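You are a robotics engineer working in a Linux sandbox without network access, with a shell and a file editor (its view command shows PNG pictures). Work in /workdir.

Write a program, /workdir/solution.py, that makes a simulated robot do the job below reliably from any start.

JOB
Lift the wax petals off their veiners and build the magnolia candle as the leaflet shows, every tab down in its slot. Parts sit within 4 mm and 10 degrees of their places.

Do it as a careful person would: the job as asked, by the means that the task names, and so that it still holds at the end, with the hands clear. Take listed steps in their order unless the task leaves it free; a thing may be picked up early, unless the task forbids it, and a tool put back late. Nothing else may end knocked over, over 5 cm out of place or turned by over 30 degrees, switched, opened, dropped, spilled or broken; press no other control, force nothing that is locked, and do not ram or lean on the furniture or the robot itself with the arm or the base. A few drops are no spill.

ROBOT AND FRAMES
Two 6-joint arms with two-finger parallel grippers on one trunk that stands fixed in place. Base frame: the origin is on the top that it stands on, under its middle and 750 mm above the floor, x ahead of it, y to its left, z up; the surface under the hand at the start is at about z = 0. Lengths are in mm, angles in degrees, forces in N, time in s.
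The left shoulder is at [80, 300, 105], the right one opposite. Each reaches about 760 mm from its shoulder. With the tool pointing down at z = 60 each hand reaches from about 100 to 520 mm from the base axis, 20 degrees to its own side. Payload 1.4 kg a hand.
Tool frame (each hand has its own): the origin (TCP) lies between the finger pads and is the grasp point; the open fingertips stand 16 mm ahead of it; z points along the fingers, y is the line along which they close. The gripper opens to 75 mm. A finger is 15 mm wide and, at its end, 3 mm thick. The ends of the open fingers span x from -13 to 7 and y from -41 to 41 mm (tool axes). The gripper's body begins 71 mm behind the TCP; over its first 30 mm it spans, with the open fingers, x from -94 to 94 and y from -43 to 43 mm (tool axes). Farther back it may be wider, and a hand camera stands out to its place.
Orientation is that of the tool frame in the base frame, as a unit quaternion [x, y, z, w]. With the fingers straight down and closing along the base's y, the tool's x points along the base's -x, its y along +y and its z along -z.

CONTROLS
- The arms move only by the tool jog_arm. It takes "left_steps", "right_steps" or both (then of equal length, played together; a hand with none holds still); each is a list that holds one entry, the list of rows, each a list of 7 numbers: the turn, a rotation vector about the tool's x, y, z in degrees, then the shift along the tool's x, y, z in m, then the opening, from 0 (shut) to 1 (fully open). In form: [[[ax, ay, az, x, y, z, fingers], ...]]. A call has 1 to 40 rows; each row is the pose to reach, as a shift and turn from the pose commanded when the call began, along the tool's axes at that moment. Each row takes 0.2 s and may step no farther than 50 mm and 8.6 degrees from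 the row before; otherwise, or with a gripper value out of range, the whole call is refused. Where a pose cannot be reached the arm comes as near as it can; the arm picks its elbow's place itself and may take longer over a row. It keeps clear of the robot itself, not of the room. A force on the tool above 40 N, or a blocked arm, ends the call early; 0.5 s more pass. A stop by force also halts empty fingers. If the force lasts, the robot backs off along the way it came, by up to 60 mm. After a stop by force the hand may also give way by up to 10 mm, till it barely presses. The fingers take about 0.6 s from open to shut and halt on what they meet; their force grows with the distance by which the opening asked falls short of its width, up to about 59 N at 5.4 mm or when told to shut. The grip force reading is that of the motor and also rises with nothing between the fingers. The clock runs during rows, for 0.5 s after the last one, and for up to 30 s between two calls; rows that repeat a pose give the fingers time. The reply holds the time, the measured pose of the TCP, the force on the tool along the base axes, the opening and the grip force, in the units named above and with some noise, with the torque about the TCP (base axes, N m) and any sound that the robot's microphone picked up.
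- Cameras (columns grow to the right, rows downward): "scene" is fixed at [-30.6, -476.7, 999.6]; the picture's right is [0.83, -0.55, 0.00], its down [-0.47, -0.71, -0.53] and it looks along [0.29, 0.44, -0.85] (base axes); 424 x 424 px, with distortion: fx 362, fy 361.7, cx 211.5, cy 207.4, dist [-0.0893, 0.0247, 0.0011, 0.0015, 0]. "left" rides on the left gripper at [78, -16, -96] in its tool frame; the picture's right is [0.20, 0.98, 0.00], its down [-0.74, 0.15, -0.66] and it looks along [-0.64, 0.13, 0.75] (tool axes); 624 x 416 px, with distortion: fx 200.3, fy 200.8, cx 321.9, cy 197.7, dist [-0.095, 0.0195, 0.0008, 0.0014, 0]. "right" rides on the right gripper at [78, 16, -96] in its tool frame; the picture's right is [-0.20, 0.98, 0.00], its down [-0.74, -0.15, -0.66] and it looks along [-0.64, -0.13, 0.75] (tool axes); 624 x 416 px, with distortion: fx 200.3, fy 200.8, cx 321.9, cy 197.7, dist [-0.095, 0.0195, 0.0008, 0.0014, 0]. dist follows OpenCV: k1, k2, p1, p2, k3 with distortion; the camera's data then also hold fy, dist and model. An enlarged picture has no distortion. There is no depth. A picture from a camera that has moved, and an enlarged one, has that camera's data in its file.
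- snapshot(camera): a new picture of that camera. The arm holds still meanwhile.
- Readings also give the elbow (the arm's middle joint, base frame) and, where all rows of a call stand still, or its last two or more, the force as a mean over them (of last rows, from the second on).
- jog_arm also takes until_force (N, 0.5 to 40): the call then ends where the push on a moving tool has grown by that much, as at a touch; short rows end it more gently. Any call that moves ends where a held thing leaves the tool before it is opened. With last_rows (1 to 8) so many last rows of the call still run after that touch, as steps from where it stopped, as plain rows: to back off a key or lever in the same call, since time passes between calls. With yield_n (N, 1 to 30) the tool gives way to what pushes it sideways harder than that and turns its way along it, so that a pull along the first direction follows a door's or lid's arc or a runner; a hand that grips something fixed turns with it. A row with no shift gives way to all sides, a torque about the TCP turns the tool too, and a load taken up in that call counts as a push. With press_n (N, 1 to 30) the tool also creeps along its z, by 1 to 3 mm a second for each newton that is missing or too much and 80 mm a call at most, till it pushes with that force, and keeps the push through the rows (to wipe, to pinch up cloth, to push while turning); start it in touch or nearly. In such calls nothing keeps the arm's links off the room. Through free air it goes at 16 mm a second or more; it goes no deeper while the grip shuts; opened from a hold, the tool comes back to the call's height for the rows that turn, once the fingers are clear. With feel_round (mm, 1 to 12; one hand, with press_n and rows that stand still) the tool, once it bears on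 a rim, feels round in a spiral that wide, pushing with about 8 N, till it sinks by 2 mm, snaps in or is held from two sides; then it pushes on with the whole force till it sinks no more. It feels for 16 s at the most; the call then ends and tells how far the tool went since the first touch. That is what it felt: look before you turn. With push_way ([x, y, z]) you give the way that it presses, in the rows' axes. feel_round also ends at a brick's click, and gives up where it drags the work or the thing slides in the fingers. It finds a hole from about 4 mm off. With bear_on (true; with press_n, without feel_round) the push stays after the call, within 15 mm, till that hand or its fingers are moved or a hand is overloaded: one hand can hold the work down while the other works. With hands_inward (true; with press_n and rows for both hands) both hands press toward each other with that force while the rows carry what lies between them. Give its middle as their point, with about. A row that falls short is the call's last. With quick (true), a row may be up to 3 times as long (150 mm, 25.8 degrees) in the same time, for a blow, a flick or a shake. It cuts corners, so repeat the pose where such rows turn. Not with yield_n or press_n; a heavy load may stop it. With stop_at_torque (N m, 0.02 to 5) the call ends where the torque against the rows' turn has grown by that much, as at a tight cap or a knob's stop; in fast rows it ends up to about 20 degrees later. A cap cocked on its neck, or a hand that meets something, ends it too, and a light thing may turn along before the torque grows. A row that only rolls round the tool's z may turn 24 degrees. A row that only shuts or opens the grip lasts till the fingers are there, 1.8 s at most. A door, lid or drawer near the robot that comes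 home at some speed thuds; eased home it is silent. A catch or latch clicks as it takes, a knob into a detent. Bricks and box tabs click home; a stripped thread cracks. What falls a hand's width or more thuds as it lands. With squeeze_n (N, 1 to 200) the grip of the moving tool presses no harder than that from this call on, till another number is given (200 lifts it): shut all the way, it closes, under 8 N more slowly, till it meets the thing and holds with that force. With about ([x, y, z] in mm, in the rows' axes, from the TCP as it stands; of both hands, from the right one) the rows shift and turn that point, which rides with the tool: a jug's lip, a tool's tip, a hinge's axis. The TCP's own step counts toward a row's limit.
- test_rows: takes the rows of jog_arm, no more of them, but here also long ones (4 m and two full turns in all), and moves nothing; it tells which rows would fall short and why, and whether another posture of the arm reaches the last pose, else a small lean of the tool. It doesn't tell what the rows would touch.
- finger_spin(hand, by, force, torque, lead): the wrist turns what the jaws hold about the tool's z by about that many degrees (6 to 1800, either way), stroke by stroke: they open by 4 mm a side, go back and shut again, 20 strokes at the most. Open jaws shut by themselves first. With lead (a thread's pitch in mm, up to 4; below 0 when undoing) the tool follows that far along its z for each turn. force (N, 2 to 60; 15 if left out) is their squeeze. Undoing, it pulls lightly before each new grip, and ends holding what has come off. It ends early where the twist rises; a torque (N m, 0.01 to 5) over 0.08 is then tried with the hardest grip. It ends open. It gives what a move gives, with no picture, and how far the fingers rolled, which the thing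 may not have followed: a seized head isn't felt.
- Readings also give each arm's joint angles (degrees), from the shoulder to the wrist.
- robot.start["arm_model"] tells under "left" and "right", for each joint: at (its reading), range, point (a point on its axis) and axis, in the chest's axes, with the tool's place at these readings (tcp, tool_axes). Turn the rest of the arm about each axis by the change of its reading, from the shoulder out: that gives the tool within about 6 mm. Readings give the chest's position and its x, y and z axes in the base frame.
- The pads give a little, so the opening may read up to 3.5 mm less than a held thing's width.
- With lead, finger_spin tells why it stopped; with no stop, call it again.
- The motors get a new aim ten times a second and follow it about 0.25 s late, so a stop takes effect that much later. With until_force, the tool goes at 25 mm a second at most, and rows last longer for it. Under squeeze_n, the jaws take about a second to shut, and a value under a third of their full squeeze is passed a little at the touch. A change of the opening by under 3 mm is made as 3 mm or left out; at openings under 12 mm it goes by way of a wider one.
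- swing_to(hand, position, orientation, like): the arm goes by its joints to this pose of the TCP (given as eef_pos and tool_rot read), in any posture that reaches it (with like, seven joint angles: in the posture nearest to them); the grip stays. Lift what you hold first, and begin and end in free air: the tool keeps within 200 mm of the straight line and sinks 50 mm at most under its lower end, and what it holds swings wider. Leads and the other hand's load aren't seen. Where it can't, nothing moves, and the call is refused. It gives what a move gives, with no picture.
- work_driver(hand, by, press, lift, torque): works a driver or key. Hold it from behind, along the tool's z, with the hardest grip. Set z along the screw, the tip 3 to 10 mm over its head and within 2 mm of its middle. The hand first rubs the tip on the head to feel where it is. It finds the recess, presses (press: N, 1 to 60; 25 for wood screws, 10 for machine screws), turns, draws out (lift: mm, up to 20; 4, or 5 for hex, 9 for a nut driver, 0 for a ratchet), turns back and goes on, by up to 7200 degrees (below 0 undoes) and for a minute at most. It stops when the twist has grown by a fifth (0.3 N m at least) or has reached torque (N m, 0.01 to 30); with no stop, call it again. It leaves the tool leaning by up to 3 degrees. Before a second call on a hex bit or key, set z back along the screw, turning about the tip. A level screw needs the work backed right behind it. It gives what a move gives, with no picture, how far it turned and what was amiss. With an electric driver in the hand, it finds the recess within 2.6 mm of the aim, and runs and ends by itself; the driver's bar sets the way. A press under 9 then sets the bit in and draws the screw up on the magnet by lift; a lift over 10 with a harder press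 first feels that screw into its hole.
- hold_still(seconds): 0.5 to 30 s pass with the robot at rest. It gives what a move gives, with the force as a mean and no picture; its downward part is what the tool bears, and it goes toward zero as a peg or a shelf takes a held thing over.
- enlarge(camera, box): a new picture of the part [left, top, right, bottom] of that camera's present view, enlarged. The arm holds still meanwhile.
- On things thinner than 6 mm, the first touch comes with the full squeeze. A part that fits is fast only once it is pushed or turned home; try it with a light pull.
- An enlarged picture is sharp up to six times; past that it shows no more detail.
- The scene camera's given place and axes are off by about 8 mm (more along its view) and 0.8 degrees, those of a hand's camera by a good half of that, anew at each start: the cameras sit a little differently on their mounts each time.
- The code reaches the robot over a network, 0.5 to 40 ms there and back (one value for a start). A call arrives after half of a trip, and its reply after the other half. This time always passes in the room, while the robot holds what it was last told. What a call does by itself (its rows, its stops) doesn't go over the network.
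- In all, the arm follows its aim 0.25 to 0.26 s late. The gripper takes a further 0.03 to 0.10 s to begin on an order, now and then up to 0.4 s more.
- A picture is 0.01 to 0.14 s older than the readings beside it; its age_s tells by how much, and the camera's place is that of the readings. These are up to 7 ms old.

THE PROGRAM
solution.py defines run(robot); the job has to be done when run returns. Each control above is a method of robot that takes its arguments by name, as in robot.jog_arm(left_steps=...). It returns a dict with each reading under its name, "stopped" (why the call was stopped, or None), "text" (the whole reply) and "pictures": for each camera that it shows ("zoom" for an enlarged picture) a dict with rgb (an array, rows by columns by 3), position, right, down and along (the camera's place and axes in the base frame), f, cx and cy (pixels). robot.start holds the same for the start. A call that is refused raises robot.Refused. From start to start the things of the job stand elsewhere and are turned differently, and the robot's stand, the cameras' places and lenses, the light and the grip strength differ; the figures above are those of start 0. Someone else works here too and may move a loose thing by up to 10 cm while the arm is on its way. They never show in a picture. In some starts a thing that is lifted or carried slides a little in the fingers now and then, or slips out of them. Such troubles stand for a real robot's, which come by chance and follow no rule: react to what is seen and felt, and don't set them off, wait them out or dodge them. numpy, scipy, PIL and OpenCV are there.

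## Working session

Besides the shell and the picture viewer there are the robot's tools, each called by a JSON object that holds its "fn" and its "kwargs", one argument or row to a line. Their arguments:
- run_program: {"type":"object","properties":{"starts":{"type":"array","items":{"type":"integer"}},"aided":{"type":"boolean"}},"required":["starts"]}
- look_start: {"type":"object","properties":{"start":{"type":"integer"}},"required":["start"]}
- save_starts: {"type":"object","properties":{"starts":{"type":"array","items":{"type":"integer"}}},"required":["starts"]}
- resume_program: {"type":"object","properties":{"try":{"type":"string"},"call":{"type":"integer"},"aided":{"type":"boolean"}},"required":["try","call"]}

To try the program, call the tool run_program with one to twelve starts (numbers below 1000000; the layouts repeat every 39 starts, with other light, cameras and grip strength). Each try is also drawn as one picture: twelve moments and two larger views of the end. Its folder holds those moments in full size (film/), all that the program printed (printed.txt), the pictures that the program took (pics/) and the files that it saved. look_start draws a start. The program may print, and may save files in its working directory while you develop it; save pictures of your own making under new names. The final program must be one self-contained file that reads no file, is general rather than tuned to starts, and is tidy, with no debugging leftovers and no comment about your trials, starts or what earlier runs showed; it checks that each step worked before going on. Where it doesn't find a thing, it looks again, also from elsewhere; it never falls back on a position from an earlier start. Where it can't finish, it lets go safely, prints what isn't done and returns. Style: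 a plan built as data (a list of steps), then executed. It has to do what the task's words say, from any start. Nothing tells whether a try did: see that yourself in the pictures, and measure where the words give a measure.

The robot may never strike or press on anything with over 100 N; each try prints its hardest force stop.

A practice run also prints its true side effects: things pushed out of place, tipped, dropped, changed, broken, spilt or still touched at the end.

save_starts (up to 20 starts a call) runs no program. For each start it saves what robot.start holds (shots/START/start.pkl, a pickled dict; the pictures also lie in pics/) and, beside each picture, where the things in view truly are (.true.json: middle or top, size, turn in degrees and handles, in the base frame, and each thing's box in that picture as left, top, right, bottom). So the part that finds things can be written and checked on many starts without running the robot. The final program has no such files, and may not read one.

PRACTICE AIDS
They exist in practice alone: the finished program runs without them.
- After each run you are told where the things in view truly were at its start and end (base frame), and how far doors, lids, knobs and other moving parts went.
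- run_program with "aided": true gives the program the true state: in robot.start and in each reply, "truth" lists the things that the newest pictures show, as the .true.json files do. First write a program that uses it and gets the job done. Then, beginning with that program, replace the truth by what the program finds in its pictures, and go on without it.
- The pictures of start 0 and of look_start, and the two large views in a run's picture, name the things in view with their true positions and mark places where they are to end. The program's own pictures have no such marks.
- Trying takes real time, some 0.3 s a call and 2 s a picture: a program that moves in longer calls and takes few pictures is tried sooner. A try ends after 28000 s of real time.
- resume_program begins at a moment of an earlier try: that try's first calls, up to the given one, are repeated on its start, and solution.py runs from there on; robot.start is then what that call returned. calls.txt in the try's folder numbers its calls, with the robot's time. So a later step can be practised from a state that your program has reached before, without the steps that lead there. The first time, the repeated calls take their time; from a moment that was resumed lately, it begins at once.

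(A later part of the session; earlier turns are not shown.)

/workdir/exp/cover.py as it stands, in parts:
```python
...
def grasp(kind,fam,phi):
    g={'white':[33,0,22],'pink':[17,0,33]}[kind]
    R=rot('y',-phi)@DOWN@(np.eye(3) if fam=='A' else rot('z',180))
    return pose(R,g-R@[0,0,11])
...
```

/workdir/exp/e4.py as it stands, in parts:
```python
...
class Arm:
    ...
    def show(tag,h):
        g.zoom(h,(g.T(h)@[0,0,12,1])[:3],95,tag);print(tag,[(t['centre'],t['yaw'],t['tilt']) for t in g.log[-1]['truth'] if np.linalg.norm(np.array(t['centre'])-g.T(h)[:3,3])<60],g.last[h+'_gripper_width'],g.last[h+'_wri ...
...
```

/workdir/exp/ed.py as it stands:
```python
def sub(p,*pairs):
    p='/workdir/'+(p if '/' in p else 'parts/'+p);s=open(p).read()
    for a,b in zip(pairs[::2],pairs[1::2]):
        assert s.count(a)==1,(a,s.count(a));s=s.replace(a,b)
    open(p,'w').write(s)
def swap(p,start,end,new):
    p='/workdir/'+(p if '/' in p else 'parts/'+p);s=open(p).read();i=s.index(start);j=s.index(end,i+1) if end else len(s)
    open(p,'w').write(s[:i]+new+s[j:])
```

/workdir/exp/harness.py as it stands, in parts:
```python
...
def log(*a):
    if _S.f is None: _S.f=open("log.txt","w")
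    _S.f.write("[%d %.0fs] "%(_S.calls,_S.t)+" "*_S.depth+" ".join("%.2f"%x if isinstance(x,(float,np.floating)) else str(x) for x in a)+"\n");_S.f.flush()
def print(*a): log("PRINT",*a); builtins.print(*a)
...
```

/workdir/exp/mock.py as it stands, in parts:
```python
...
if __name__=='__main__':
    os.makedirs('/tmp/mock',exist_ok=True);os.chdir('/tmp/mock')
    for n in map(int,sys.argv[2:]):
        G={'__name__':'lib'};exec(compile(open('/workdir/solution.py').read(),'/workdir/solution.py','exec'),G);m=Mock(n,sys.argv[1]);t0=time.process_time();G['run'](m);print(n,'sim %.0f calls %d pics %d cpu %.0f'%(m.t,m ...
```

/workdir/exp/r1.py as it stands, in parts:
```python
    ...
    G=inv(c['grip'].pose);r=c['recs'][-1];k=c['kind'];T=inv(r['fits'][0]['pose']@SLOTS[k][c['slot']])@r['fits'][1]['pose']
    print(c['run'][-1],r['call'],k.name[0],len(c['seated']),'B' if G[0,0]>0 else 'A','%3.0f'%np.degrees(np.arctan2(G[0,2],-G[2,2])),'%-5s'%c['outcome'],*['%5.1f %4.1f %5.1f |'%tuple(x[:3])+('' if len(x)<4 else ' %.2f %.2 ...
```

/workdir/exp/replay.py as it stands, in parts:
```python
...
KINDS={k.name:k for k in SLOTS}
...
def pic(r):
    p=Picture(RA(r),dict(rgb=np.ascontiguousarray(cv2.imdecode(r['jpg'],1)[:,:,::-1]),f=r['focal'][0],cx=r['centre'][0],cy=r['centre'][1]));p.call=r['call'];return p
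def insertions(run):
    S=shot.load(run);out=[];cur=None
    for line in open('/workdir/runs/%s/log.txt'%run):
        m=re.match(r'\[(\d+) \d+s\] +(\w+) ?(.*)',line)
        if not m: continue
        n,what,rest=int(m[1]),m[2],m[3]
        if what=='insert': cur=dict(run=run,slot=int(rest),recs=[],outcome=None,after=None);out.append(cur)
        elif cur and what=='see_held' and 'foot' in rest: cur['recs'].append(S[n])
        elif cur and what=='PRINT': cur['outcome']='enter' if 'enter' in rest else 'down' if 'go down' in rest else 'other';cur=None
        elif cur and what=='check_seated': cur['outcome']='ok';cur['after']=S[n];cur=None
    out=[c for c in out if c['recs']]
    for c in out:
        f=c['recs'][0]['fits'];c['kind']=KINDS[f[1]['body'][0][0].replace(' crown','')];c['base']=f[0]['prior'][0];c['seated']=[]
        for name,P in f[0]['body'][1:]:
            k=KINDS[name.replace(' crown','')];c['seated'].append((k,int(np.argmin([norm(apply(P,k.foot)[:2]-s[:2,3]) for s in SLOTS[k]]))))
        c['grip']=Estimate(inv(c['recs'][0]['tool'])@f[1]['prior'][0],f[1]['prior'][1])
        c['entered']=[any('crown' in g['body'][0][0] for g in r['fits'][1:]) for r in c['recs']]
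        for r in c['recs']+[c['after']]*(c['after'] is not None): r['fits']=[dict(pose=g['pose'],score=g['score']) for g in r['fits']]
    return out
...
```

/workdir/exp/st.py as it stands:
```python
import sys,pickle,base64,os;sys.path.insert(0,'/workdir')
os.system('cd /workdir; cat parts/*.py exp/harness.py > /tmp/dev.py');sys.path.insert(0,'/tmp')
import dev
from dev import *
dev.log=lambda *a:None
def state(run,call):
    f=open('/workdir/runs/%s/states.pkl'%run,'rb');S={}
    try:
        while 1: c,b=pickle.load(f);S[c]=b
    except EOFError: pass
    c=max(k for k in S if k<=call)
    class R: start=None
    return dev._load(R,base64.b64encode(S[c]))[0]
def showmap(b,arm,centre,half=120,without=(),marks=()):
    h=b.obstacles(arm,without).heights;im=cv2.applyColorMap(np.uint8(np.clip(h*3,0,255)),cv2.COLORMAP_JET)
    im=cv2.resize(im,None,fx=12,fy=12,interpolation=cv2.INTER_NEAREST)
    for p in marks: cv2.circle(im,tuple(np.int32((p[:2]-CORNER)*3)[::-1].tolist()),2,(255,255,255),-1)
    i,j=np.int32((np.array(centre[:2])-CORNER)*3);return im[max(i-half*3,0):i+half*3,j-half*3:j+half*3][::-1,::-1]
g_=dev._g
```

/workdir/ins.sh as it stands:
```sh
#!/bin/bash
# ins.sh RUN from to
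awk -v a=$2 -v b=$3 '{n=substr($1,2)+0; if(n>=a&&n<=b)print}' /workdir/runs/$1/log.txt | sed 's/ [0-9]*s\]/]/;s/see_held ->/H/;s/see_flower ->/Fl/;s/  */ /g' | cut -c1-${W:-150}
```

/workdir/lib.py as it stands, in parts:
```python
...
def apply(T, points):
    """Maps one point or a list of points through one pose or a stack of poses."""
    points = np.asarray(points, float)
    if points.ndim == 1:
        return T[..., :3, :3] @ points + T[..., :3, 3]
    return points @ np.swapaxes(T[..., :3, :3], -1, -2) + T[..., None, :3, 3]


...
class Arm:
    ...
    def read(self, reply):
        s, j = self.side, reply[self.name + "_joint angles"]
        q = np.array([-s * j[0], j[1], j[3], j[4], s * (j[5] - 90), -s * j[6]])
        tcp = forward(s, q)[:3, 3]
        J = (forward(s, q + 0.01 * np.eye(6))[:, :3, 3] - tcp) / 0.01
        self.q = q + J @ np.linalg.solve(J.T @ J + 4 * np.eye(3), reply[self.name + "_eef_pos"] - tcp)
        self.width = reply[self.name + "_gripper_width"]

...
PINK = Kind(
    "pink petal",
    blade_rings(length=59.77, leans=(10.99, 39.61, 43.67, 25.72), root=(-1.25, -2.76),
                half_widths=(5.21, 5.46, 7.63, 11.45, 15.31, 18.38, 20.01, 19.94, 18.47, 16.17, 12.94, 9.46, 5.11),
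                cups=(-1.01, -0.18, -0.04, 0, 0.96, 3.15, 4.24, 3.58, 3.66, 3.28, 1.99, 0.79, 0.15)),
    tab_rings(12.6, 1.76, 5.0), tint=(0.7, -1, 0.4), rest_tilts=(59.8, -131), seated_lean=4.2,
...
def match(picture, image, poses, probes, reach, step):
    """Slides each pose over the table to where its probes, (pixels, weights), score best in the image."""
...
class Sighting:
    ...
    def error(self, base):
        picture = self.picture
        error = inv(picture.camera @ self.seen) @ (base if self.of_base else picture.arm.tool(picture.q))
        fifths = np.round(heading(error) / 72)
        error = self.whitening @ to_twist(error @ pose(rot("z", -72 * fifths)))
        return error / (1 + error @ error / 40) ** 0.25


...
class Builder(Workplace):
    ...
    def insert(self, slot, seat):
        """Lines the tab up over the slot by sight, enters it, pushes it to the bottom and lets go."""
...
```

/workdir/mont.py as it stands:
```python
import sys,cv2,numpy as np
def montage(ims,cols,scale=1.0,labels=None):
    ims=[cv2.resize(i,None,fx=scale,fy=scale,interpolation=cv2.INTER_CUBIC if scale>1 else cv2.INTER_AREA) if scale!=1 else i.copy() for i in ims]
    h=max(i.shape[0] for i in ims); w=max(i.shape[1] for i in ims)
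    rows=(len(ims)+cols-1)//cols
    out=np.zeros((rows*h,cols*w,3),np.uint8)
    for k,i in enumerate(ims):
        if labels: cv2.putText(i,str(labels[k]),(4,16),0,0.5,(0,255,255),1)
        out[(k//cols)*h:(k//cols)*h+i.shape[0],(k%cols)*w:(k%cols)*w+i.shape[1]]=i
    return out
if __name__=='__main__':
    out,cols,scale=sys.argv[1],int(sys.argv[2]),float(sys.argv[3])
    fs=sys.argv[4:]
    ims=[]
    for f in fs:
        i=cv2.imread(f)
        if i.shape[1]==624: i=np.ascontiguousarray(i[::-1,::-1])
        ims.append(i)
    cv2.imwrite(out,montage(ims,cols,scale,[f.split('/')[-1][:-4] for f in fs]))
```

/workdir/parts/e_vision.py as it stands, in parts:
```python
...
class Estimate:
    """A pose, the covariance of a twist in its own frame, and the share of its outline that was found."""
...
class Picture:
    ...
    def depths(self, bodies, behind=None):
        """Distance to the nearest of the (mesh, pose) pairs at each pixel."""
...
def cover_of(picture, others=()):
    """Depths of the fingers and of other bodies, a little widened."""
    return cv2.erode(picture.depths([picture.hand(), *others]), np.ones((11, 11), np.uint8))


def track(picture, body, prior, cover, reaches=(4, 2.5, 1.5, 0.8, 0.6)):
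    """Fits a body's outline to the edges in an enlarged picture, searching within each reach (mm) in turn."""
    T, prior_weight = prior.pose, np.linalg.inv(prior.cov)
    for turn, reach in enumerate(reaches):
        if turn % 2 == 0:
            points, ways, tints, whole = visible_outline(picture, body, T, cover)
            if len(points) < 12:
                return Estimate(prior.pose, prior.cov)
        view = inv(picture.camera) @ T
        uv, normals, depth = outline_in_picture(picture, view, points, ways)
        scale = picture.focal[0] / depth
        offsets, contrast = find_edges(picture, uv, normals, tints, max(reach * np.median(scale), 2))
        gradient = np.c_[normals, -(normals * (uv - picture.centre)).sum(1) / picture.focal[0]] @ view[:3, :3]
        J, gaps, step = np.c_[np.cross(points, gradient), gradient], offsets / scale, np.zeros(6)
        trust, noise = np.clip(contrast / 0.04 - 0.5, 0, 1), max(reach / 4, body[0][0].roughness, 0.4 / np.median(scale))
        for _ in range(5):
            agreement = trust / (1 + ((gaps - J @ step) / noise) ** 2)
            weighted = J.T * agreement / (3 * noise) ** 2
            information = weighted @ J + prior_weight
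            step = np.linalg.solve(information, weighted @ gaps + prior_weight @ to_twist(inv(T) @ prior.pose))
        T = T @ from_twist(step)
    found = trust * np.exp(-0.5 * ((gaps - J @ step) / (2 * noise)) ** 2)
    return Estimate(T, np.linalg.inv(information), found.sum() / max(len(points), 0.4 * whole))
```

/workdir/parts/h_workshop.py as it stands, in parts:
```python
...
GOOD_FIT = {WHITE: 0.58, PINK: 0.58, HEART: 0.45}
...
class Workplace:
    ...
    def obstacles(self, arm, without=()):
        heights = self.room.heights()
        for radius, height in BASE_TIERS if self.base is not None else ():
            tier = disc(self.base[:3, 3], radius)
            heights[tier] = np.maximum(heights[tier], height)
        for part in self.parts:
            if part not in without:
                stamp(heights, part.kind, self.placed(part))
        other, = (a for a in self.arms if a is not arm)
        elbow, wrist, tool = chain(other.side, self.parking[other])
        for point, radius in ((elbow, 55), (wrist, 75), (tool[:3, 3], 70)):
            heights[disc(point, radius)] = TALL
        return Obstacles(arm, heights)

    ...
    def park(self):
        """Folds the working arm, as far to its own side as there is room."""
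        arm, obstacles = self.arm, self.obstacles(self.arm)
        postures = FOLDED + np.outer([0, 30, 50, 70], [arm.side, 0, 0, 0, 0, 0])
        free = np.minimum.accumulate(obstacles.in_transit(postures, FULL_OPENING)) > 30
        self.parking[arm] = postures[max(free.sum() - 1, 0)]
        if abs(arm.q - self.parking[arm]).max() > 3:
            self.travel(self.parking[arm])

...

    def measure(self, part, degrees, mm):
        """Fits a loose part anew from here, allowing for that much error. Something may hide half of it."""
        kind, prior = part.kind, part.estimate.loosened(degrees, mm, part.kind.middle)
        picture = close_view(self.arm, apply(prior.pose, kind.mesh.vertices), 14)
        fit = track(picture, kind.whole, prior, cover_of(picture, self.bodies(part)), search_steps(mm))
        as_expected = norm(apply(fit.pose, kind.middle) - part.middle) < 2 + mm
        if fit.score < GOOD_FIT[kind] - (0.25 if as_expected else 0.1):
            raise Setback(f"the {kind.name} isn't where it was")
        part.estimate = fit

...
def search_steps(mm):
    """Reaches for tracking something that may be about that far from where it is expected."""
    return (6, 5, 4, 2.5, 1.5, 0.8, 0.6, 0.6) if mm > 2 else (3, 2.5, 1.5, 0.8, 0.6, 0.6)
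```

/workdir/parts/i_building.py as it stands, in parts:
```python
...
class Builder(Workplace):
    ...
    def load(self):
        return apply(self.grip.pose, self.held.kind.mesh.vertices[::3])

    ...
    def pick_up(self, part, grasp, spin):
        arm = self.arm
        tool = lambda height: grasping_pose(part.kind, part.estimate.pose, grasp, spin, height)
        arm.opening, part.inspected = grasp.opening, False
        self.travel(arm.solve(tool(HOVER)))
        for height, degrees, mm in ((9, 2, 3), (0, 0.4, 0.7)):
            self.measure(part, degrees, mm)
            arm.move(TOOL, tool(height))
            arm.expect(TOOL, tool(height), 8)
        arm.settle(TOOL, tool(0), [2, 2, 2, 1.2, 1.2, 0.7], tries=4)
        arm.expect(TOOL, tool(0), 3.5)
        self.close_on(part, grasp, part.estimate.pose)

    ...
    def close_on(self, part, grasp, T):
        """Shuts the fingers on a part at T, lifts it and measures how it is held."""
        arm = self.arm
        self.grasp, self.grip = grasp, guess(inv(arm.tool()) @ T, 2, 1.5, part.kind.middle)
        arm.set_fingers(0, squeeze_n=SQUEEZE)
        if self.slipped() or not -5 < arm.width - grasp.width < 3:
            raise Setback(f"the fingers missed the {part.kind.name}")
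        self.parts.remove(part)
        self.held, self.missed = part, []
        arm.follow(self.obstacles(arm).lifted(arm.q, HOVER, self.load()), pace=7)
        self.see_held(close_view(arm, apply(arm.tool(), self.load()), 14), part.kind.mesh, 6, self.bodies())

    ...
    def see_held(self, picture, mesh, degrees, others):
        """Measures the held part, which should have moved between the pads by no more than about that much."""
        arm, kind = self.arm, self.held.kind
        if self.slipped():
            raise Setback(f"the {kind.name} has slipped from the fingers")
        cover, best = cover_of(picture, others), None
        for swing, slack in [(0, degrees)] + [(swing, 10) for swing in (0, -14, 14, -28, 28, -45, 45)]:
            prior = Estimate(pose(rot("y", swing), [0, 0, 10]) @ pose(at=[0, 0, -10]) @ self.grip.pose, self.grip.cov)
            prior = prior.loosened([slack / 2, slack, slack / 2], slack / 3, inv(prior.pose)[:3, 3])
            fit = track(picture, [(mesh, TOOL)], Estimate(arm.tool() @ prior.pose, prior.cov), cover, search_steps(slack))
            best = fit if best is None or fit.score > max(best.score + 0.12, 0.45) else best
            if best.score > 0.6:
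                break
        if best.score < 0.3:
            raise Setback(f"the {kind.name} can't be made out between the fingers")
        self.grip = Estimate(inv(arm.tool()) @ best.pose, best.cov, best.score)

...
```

View /workdir/v/s.png

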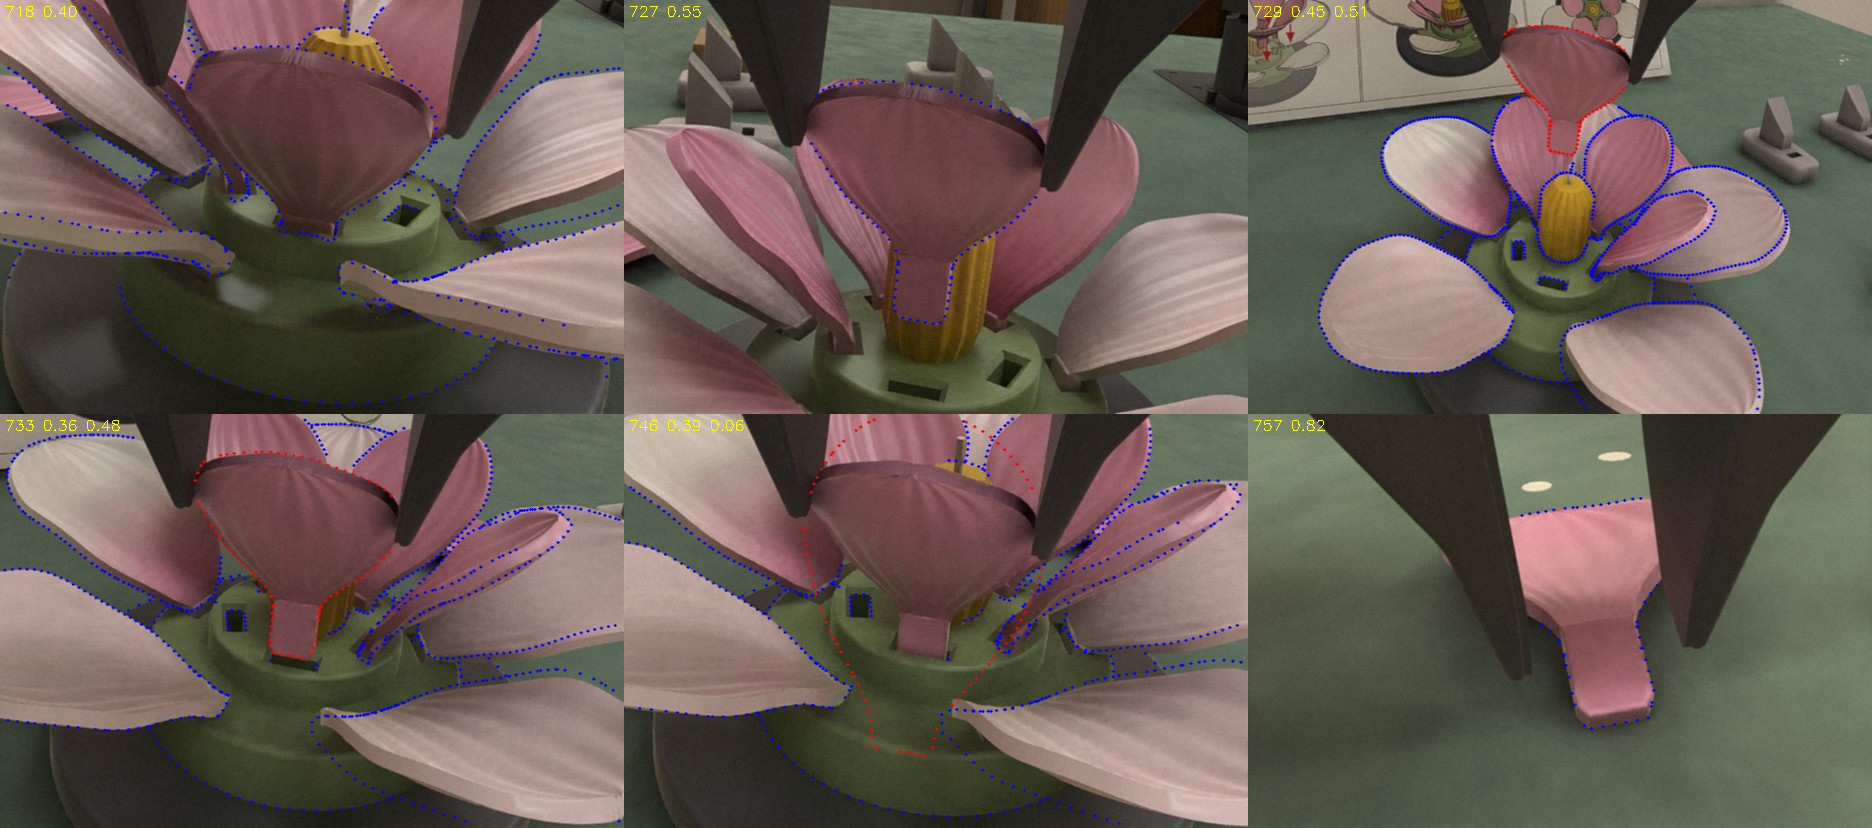

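```bash
cd /workdir && python3 shot.py 020_start4 258 277 297 566 568 625 -c 3 -s 0.8; W=150 ./ins.sh 020_start4 562 568 | grep -E "measure|choose"; python3 - <<'E'
import sys;sys.path.insert(0,'/workdir/exp')
from st import *
for c in (503,506,568,588,621):
    b=state('020_start4',c);print(c,b.arm.name,[(a.name,a.q.round(),b.parking[a].round()) for a in b.arms])
E
grep -n "^58[0-8]" runs/020_start4/calls.txt; ls runs/020_start4 runs/020_start4/film
```

```text
[562] choose -> pink petal None [ 410.39 -154.6 7.89] right A phi 88 side 0 at [ 1.1 0. -7.48] TAB left 2.8
[566] measure -> 0.81 [ 411.16 -155.31 6.38] yaw 40 tilt 60.7 roll 0.6 low -2.16
503 right [('left', array([ 70., -25., 100.,  84.,   0.,  -0.]), array([ 70., -25., 100.,  84.,   0.,   0.])), ('right', array([  72.,   32.,   76.,   62.,  -30., -109.]), array([-30., -25., 100.,  84.,   0.,   0.]))]
506 right [('left', array([ 70., -25., 100.,  84.,   0.,  -0.]), array([ 70., -25., 100.,  84.,   0.,   0.])), ('right', array([84., 22., 61., 85.,  0., -1.]), array([-30., -25., 100.,  84.,   0.,   0.]))]
568 left [('left', array([-40.,   9.,  98.,  81., -28., 103.]), array([ 70., -25., 100.,  84.,   0.,   0.])), ('right', array([-30., -25., 100.,  84.,   0.,   0.]), array([-30., -25., 100.,  84.,   0.,   0.]))]
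588 right [('left', array([ 70., -26., 100.,  84.,   0.,  -0.]), array([ 70., -25., 100.,  84.,   0.,   0.])), ('right', array([ 21.,  10., 112.,  32.,   9., -19.]), array([-30., -25., 100.,  84.,   0.,   0.]))]
621 right [('left', array([ 70., -26., 100.,  84.,   0.,  -0.]), array([ 70., -25., 100.,  84.,   0.,   0.])), ('right', array([ 60.,  19.,  93.,  25.,   8., -12.]), array([-30., -25., 100.,  84.,   0.,   0.]))]
580:580 906.6 s jog_arm
581:581 906.6 s enlarge
582:582 908.4 s jog_arm
583:583 909.2 s swing_to
584:584 910.9 s jog_arm
585:585 912.1 s jog_arm
586:586 912.8 s swing_to
587:587 914.5 s jog_arm
588:588 916.5 s jog_arm
runs/020_start4:
calls.txt
film
film.png
log.txt
pics
printed.txt
shots.pkl
solution.py
states.pkl

runs/020_start4/film:
00_0s.png
01_46s.png
02_83s.png
03_130s.png
04_183s.png
05_256s.png
06_357s.png
07_499s.png
08_688s.png
09_812s.png
10_952s.png
11_1098s.png
```

View /workdir/v/s.png

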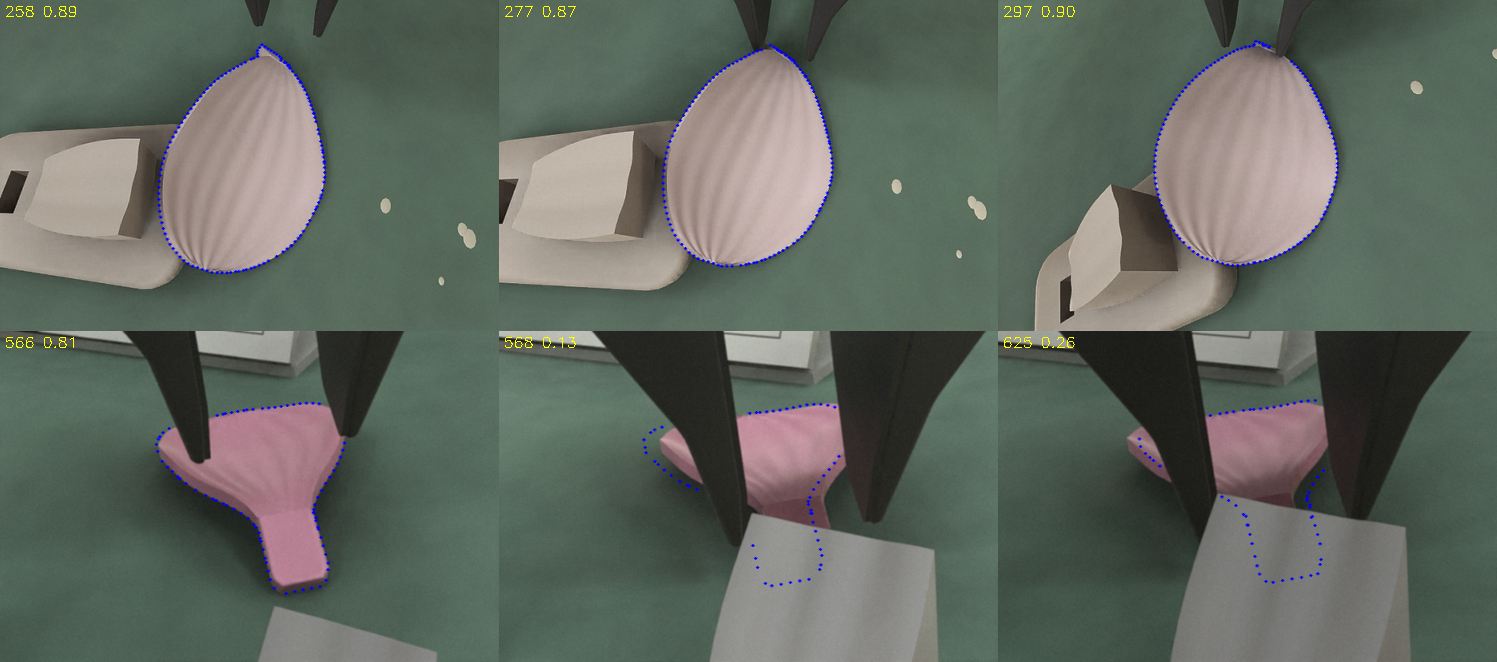

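```bash
cd /workdir && python3 - <<'E'
import sys;sys.path.insert(0,'/workdir/exp')
from ed import *
sub('h_workshop.py',"np.outer([0, 30, 50, 70], [arm.side","np.outer([0, 20, 40], [arm.side","((elbow, 55), (wrist, 75)","((elbow, 75), (wrist, 75)",
"""    def measure(self, part, degrees, mm):
        \"\"\"Fits a loose part anew from here, allowing for that much error. Something may hide half of it.\"\"\"""",
"""    def measure(self, part, degrees, mm, least):
        \"\"\"Fits a loose part anew from here, allowing for that much error. Where it was, it may be partly hidden.\"\"\"""",
"if fit.score < GOOD_FIT[kind] - (0.25 if as_expected else 0.1):","if fit.score < (least if as_expected else GOOD_FIT[kind] - 0.1):")
sub('i_building.py',"""        for height, degrees, mm in ((9, 2, 3), (0, 0.4, 0.7)):
            self.measure(part, degrees, mm)""","""        for height, degrees, mm, least in ((9, 2, 3, 0.28), (0, 0.4, 0.9, 0.1)):
            self.measure(part, degrees, mm, least)""",
"not -5 < arm.width - grasp.width < 3:","not -5 < arm.width - grasp.width < (3 if grasp.for_slots else 7):",
"        cover, best = cover_of(picture, others), None\n","        cover, best = cover_for(kind, picture, others), None\n")
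sub('e_vision.py',"def track(picture,",'''def cover_for(kind, picture, others):
    """The same, taking in parts of its own kind behind a part, against which its outline doesn't show."""
    alike = picture.depths([(mesh, T) for mesh, T in others if mesh in (kind.mesh, kind.crown)])
    return np.where(alike < 1000, 0, cover_of(picture, others))


def track(picture,''')
E
./build.sh dev; cat > exp/r5.py <<'E'
import sys;sys.path.insert(0,'/workdir/exp')
from replay import *
for run in sys.argv[1:]:
    S=shot.load(run);log=open('/workdir/runs/%s/log.txt'%run).read().split('\n');out={}
    for l in log:
        m=re.match(r'\[(\d+) .*see_held -> \S+ w \S+ (\w) phi (\S+) .*foot \[ *(\S+) +(\S+) +([-\d.]+) *\]',l)
        if m and float(m[6])<20:
            r=S[int(m[1])];p=pic(r);f=max(r['fits'][1:],key=lambda f:f['score']);k=KINDS[f['body'][0][0].replace(' crown','')];mesh=k.crown if 'crown' in f['body'][0][0] else k.mesh
            if f['score']<.25 or k is not PINK: continue
            cr=[(KINDS[n.replace(' crown','')].crown,r['fits'][0]['pose']@P) for n,P in r['fits'][0]['body'][1:]]
            a,b=(track(p,[(mesh,np.eye(4))],Estimate(*f['prior']),c,search_steps(2)) for c in(cover_of(p,cr),cover_for(k,p,cr)))
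            print(m[1],m[2],m[3],'%.2f %.2f'%(a.score,b.score),apply(b.pose,k.foot)-apply(a.pose,k.foot),end=' | ')
    print()
E
python3 exp/r5.py 019_start1 020_start4
```

```text
578 B 18 0.67 0.69 [-0.14  0.06  0.14] | 580 B 18 0.81 0.81 [0. 0. 0.] | 582 B 18 0.80 0.80 [0. 0. 0.] | 584 B 21 0.70 0.70 [0. 0. 0.] | 633 A 40 0.69 0.69 [0. 0. 0.] | 635 A 40 0.63 0.63 [0. 0. 0.] | 639 A 40 0.67 0.67 [0. 0. 0.] | 641 A 40 0.79 0.79 [0. 0. 0.] | 643 A 40 0.76 0.76 [0. 0. 0.] | 683 A 29 0.67 0.67 [0. 0. 0.] | 685 A 26 0.71 0.71 [0. 0. 0.] | 688 A 27 0.64 0.64 [0. 0. 0.] | 690 A 28 0.66 0.66 [0. 0. 0.] | 696 A 28 0.63 0.63 [0. 0. 0.] | 699 A 28 0.70 0.70 [0. 0. 0.] | 701 A 28 0.62 0.62 [0. 0. 0.] | 703 A 29 0.70 0.70 [0. 0. 0.] | 731 B -32 0.43 0.65 [ 0.09 -0.05 -0.12] | 733 B -32 0.49 0.67 [ 0.03 -0.02  0.08] | 740 B -32 0.39 0.61 [-0.11  0.1   0.02] | 742 B -32 0.45 0.73 [-0.24  0.15  0.18] | 
426 B 34 0.62 0.62 [0. 0. 0.] | 428 B 34 0.65 0.65 [0. 0. 0.] | 434 B 34 0.62 0.62 [0. 0. 0.] | 441 B 34 0.63 0.63 [0. 0. 0.] | 448 B 34 0.16 0.16 [0. 0. 0.] | 454 B 34 0.66 0.66 [0. 0. 0.] | 456 B 34 0.69 0.69 [0. 0. 0.] | 458 B 36 0.64 0.64 [0. 0. 0.] | 460 B 36 0.68 0.68 [0. 0. 0.] | 480 B 29 0.68 0.68 [0. 0. 0.] | 482 B 29 0.64 0.64 [0. 0. 0.] | 485 B 29 0.62 0.62 [0. 0. 0.] | 489 B 30 0.62 0.62 [0. 0. 0.] | 496 B 30 0.63 0.63 [0. 0. 0.] | 498 B 29 0.62 0.62 [0. 0. 0.] | 500 B 33 0.54 0.54 [0. 0. 0.] | 553 A 28 0.84 0.84 [0. 0. 0.] | 555 A 27 0.84 0.84 [0. 0. 0.] | 557 A 27 0.79 0.79 [0. 0. 0.] | 559 A 26 0.84 0.84 [0. 0. 0.] | 608 A 41 0.60 0.60 [0. 0. 0.] | 610 A 42 0.62 0.62 [0. 0. 0.] | 614 A 42 0.68 0.68 [0. 0. 0.] | 616 A 42 0.82 0.82 [0. 0. 0.] | 618 A 42 0.57 0.57 [0. 0. 0.] | 672 A 27 0.78 0.78 [0. 0. 0.] | 674 A 28 0.77 0.77 [0. 0. 0.] | 679 A 28 0.80 0.80 [0. 0. 0.] |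 681 A 28 0.82 0.82 [0. 0. 0.] | 683 A 28 0.83 0.83 [0. 0. 0.] | 685 A 28 0.79 0.79 [0. 0. 0.] | 687 A 28 0.78 0.78 [0. 0. 0.] | 
```

```bash
cd /workdir && rm -f /tmp/mock/*; export OMP_NUM_THREADS=1; (python3 exp/mock.py smo 31 33 2>&1 | grep -vE "mock: (took|seated|released)|tilt" | tail -25) & (sleep 1; python3 exp/mock.py sm 32 34 2>&1 | grep -vE "mock: (took|seated|released)|tilt" | tail -25); wait
```

```text
  mock: MOVED white petal
  mock: MOVED white petal
  mock: SLIP white petal from -0.0
seat white petal 5 of 5: the left arm stopped short: left the tool
  mock: SLIP pink petal from 76.0
seat pink petal 1 of 5: the left arm stopped short: left the tool
The magnolia candle is built.
32 sim 810 calls 572 pics 226 cpu 82 [335. 245.]
  mock: MOVED white petal
  mock: SLIP white petal from 31.0
seat white petal 3 of 5: the right arm stopped short: left the tool
  mock: MOVED white petal
seat white petal 4 of 5: the white petal isn't where it was
  mock: SLIP pink petal from 42.8
seat pink petal 1 of 5: the right arm stopped short: left the tool
  mock: SLIP pink petal from 37.3
seat pink petal 2 of 5: the right arm stopped short: left the tool
  mock: SLIP pink petal from 94.3
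seat pink petal 3 of 5: the right arm stopped short: left the tool
The magnolia candle is built.
34 sim 988 calls 706 pics 275 cpu 106 [ 335. -155.]
seat pink petal 5 of 5: the pink petal isn't where it was
seat pink petal 5 of 5: the pink petal isn't where it was
seat pink petal 5 of 5: the pink petal isn't where it was
Not done: seat pink petal 5 of 5; check the whole flower
31 sim 1432 calls 984 pics 410 cpu 167 [335. 145.]
  mock: MOVED white petal
  mock: MOVED white petal
seat white petal 3 of 5: the left arm stopped short: left the tool
  mock: SLIP white petal from 51.9
seat white petal 3 of 5: the left arm stopped short: left the tool
  mock: SLIP white petal from 24.3
seat white petal 3 of 5: the left arm stopped short: left the tool
seat white petal 5 of 5: the white petal isn't where it was
  mock: SLIP white petal from 115.2
seat white petal 5 of 5: the right arm stopped short: left the tool
  mock: MOVED heart
seat pink petal 2 of 5: the pink petal isn't where it was
  mock: MOVED pink petal
  mock: SLIP pink petal from 70.2
seat pink petal 2 of 5: the left arm stopped short: left the tool
  mock: SLIP pink petal from 116.3
seat pink petal 3 of 5: the left arm stopped short: left the tool
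seat pink petal 3 of 5: the left arm stopped short: left the tool
The magnolia candle is built.
33 sim 1066 calls 744 pics 284 cpu 106 [285. 245.]
```

```bash
cd /workdir && sed -i "s#os.makedirs('/tmp/mock',exist_ok=True);os.chdir('/tmp/mock')#SRC=open('/workdir/solution.py').read()#; s#        G={'__name__':'lib'};exec(compile(open('/workdir/solution.py').read()#        os.system('rm -rf /tmp/mock/%d; mkdir -p /tmp/mock/%d'%(n,n));os.chdir('/tmp/mock/%d'%n);G={'__name__':'lib'};exec(compile(SRC#" exp/mock.py; rm -rf /tmp/mock/*; (OMP_NUM_THREADS=1 nohup python3 exp/mock.py smo 31 > /tmp/m31.txt 2>&1 &)
```

```text
(no output)
```

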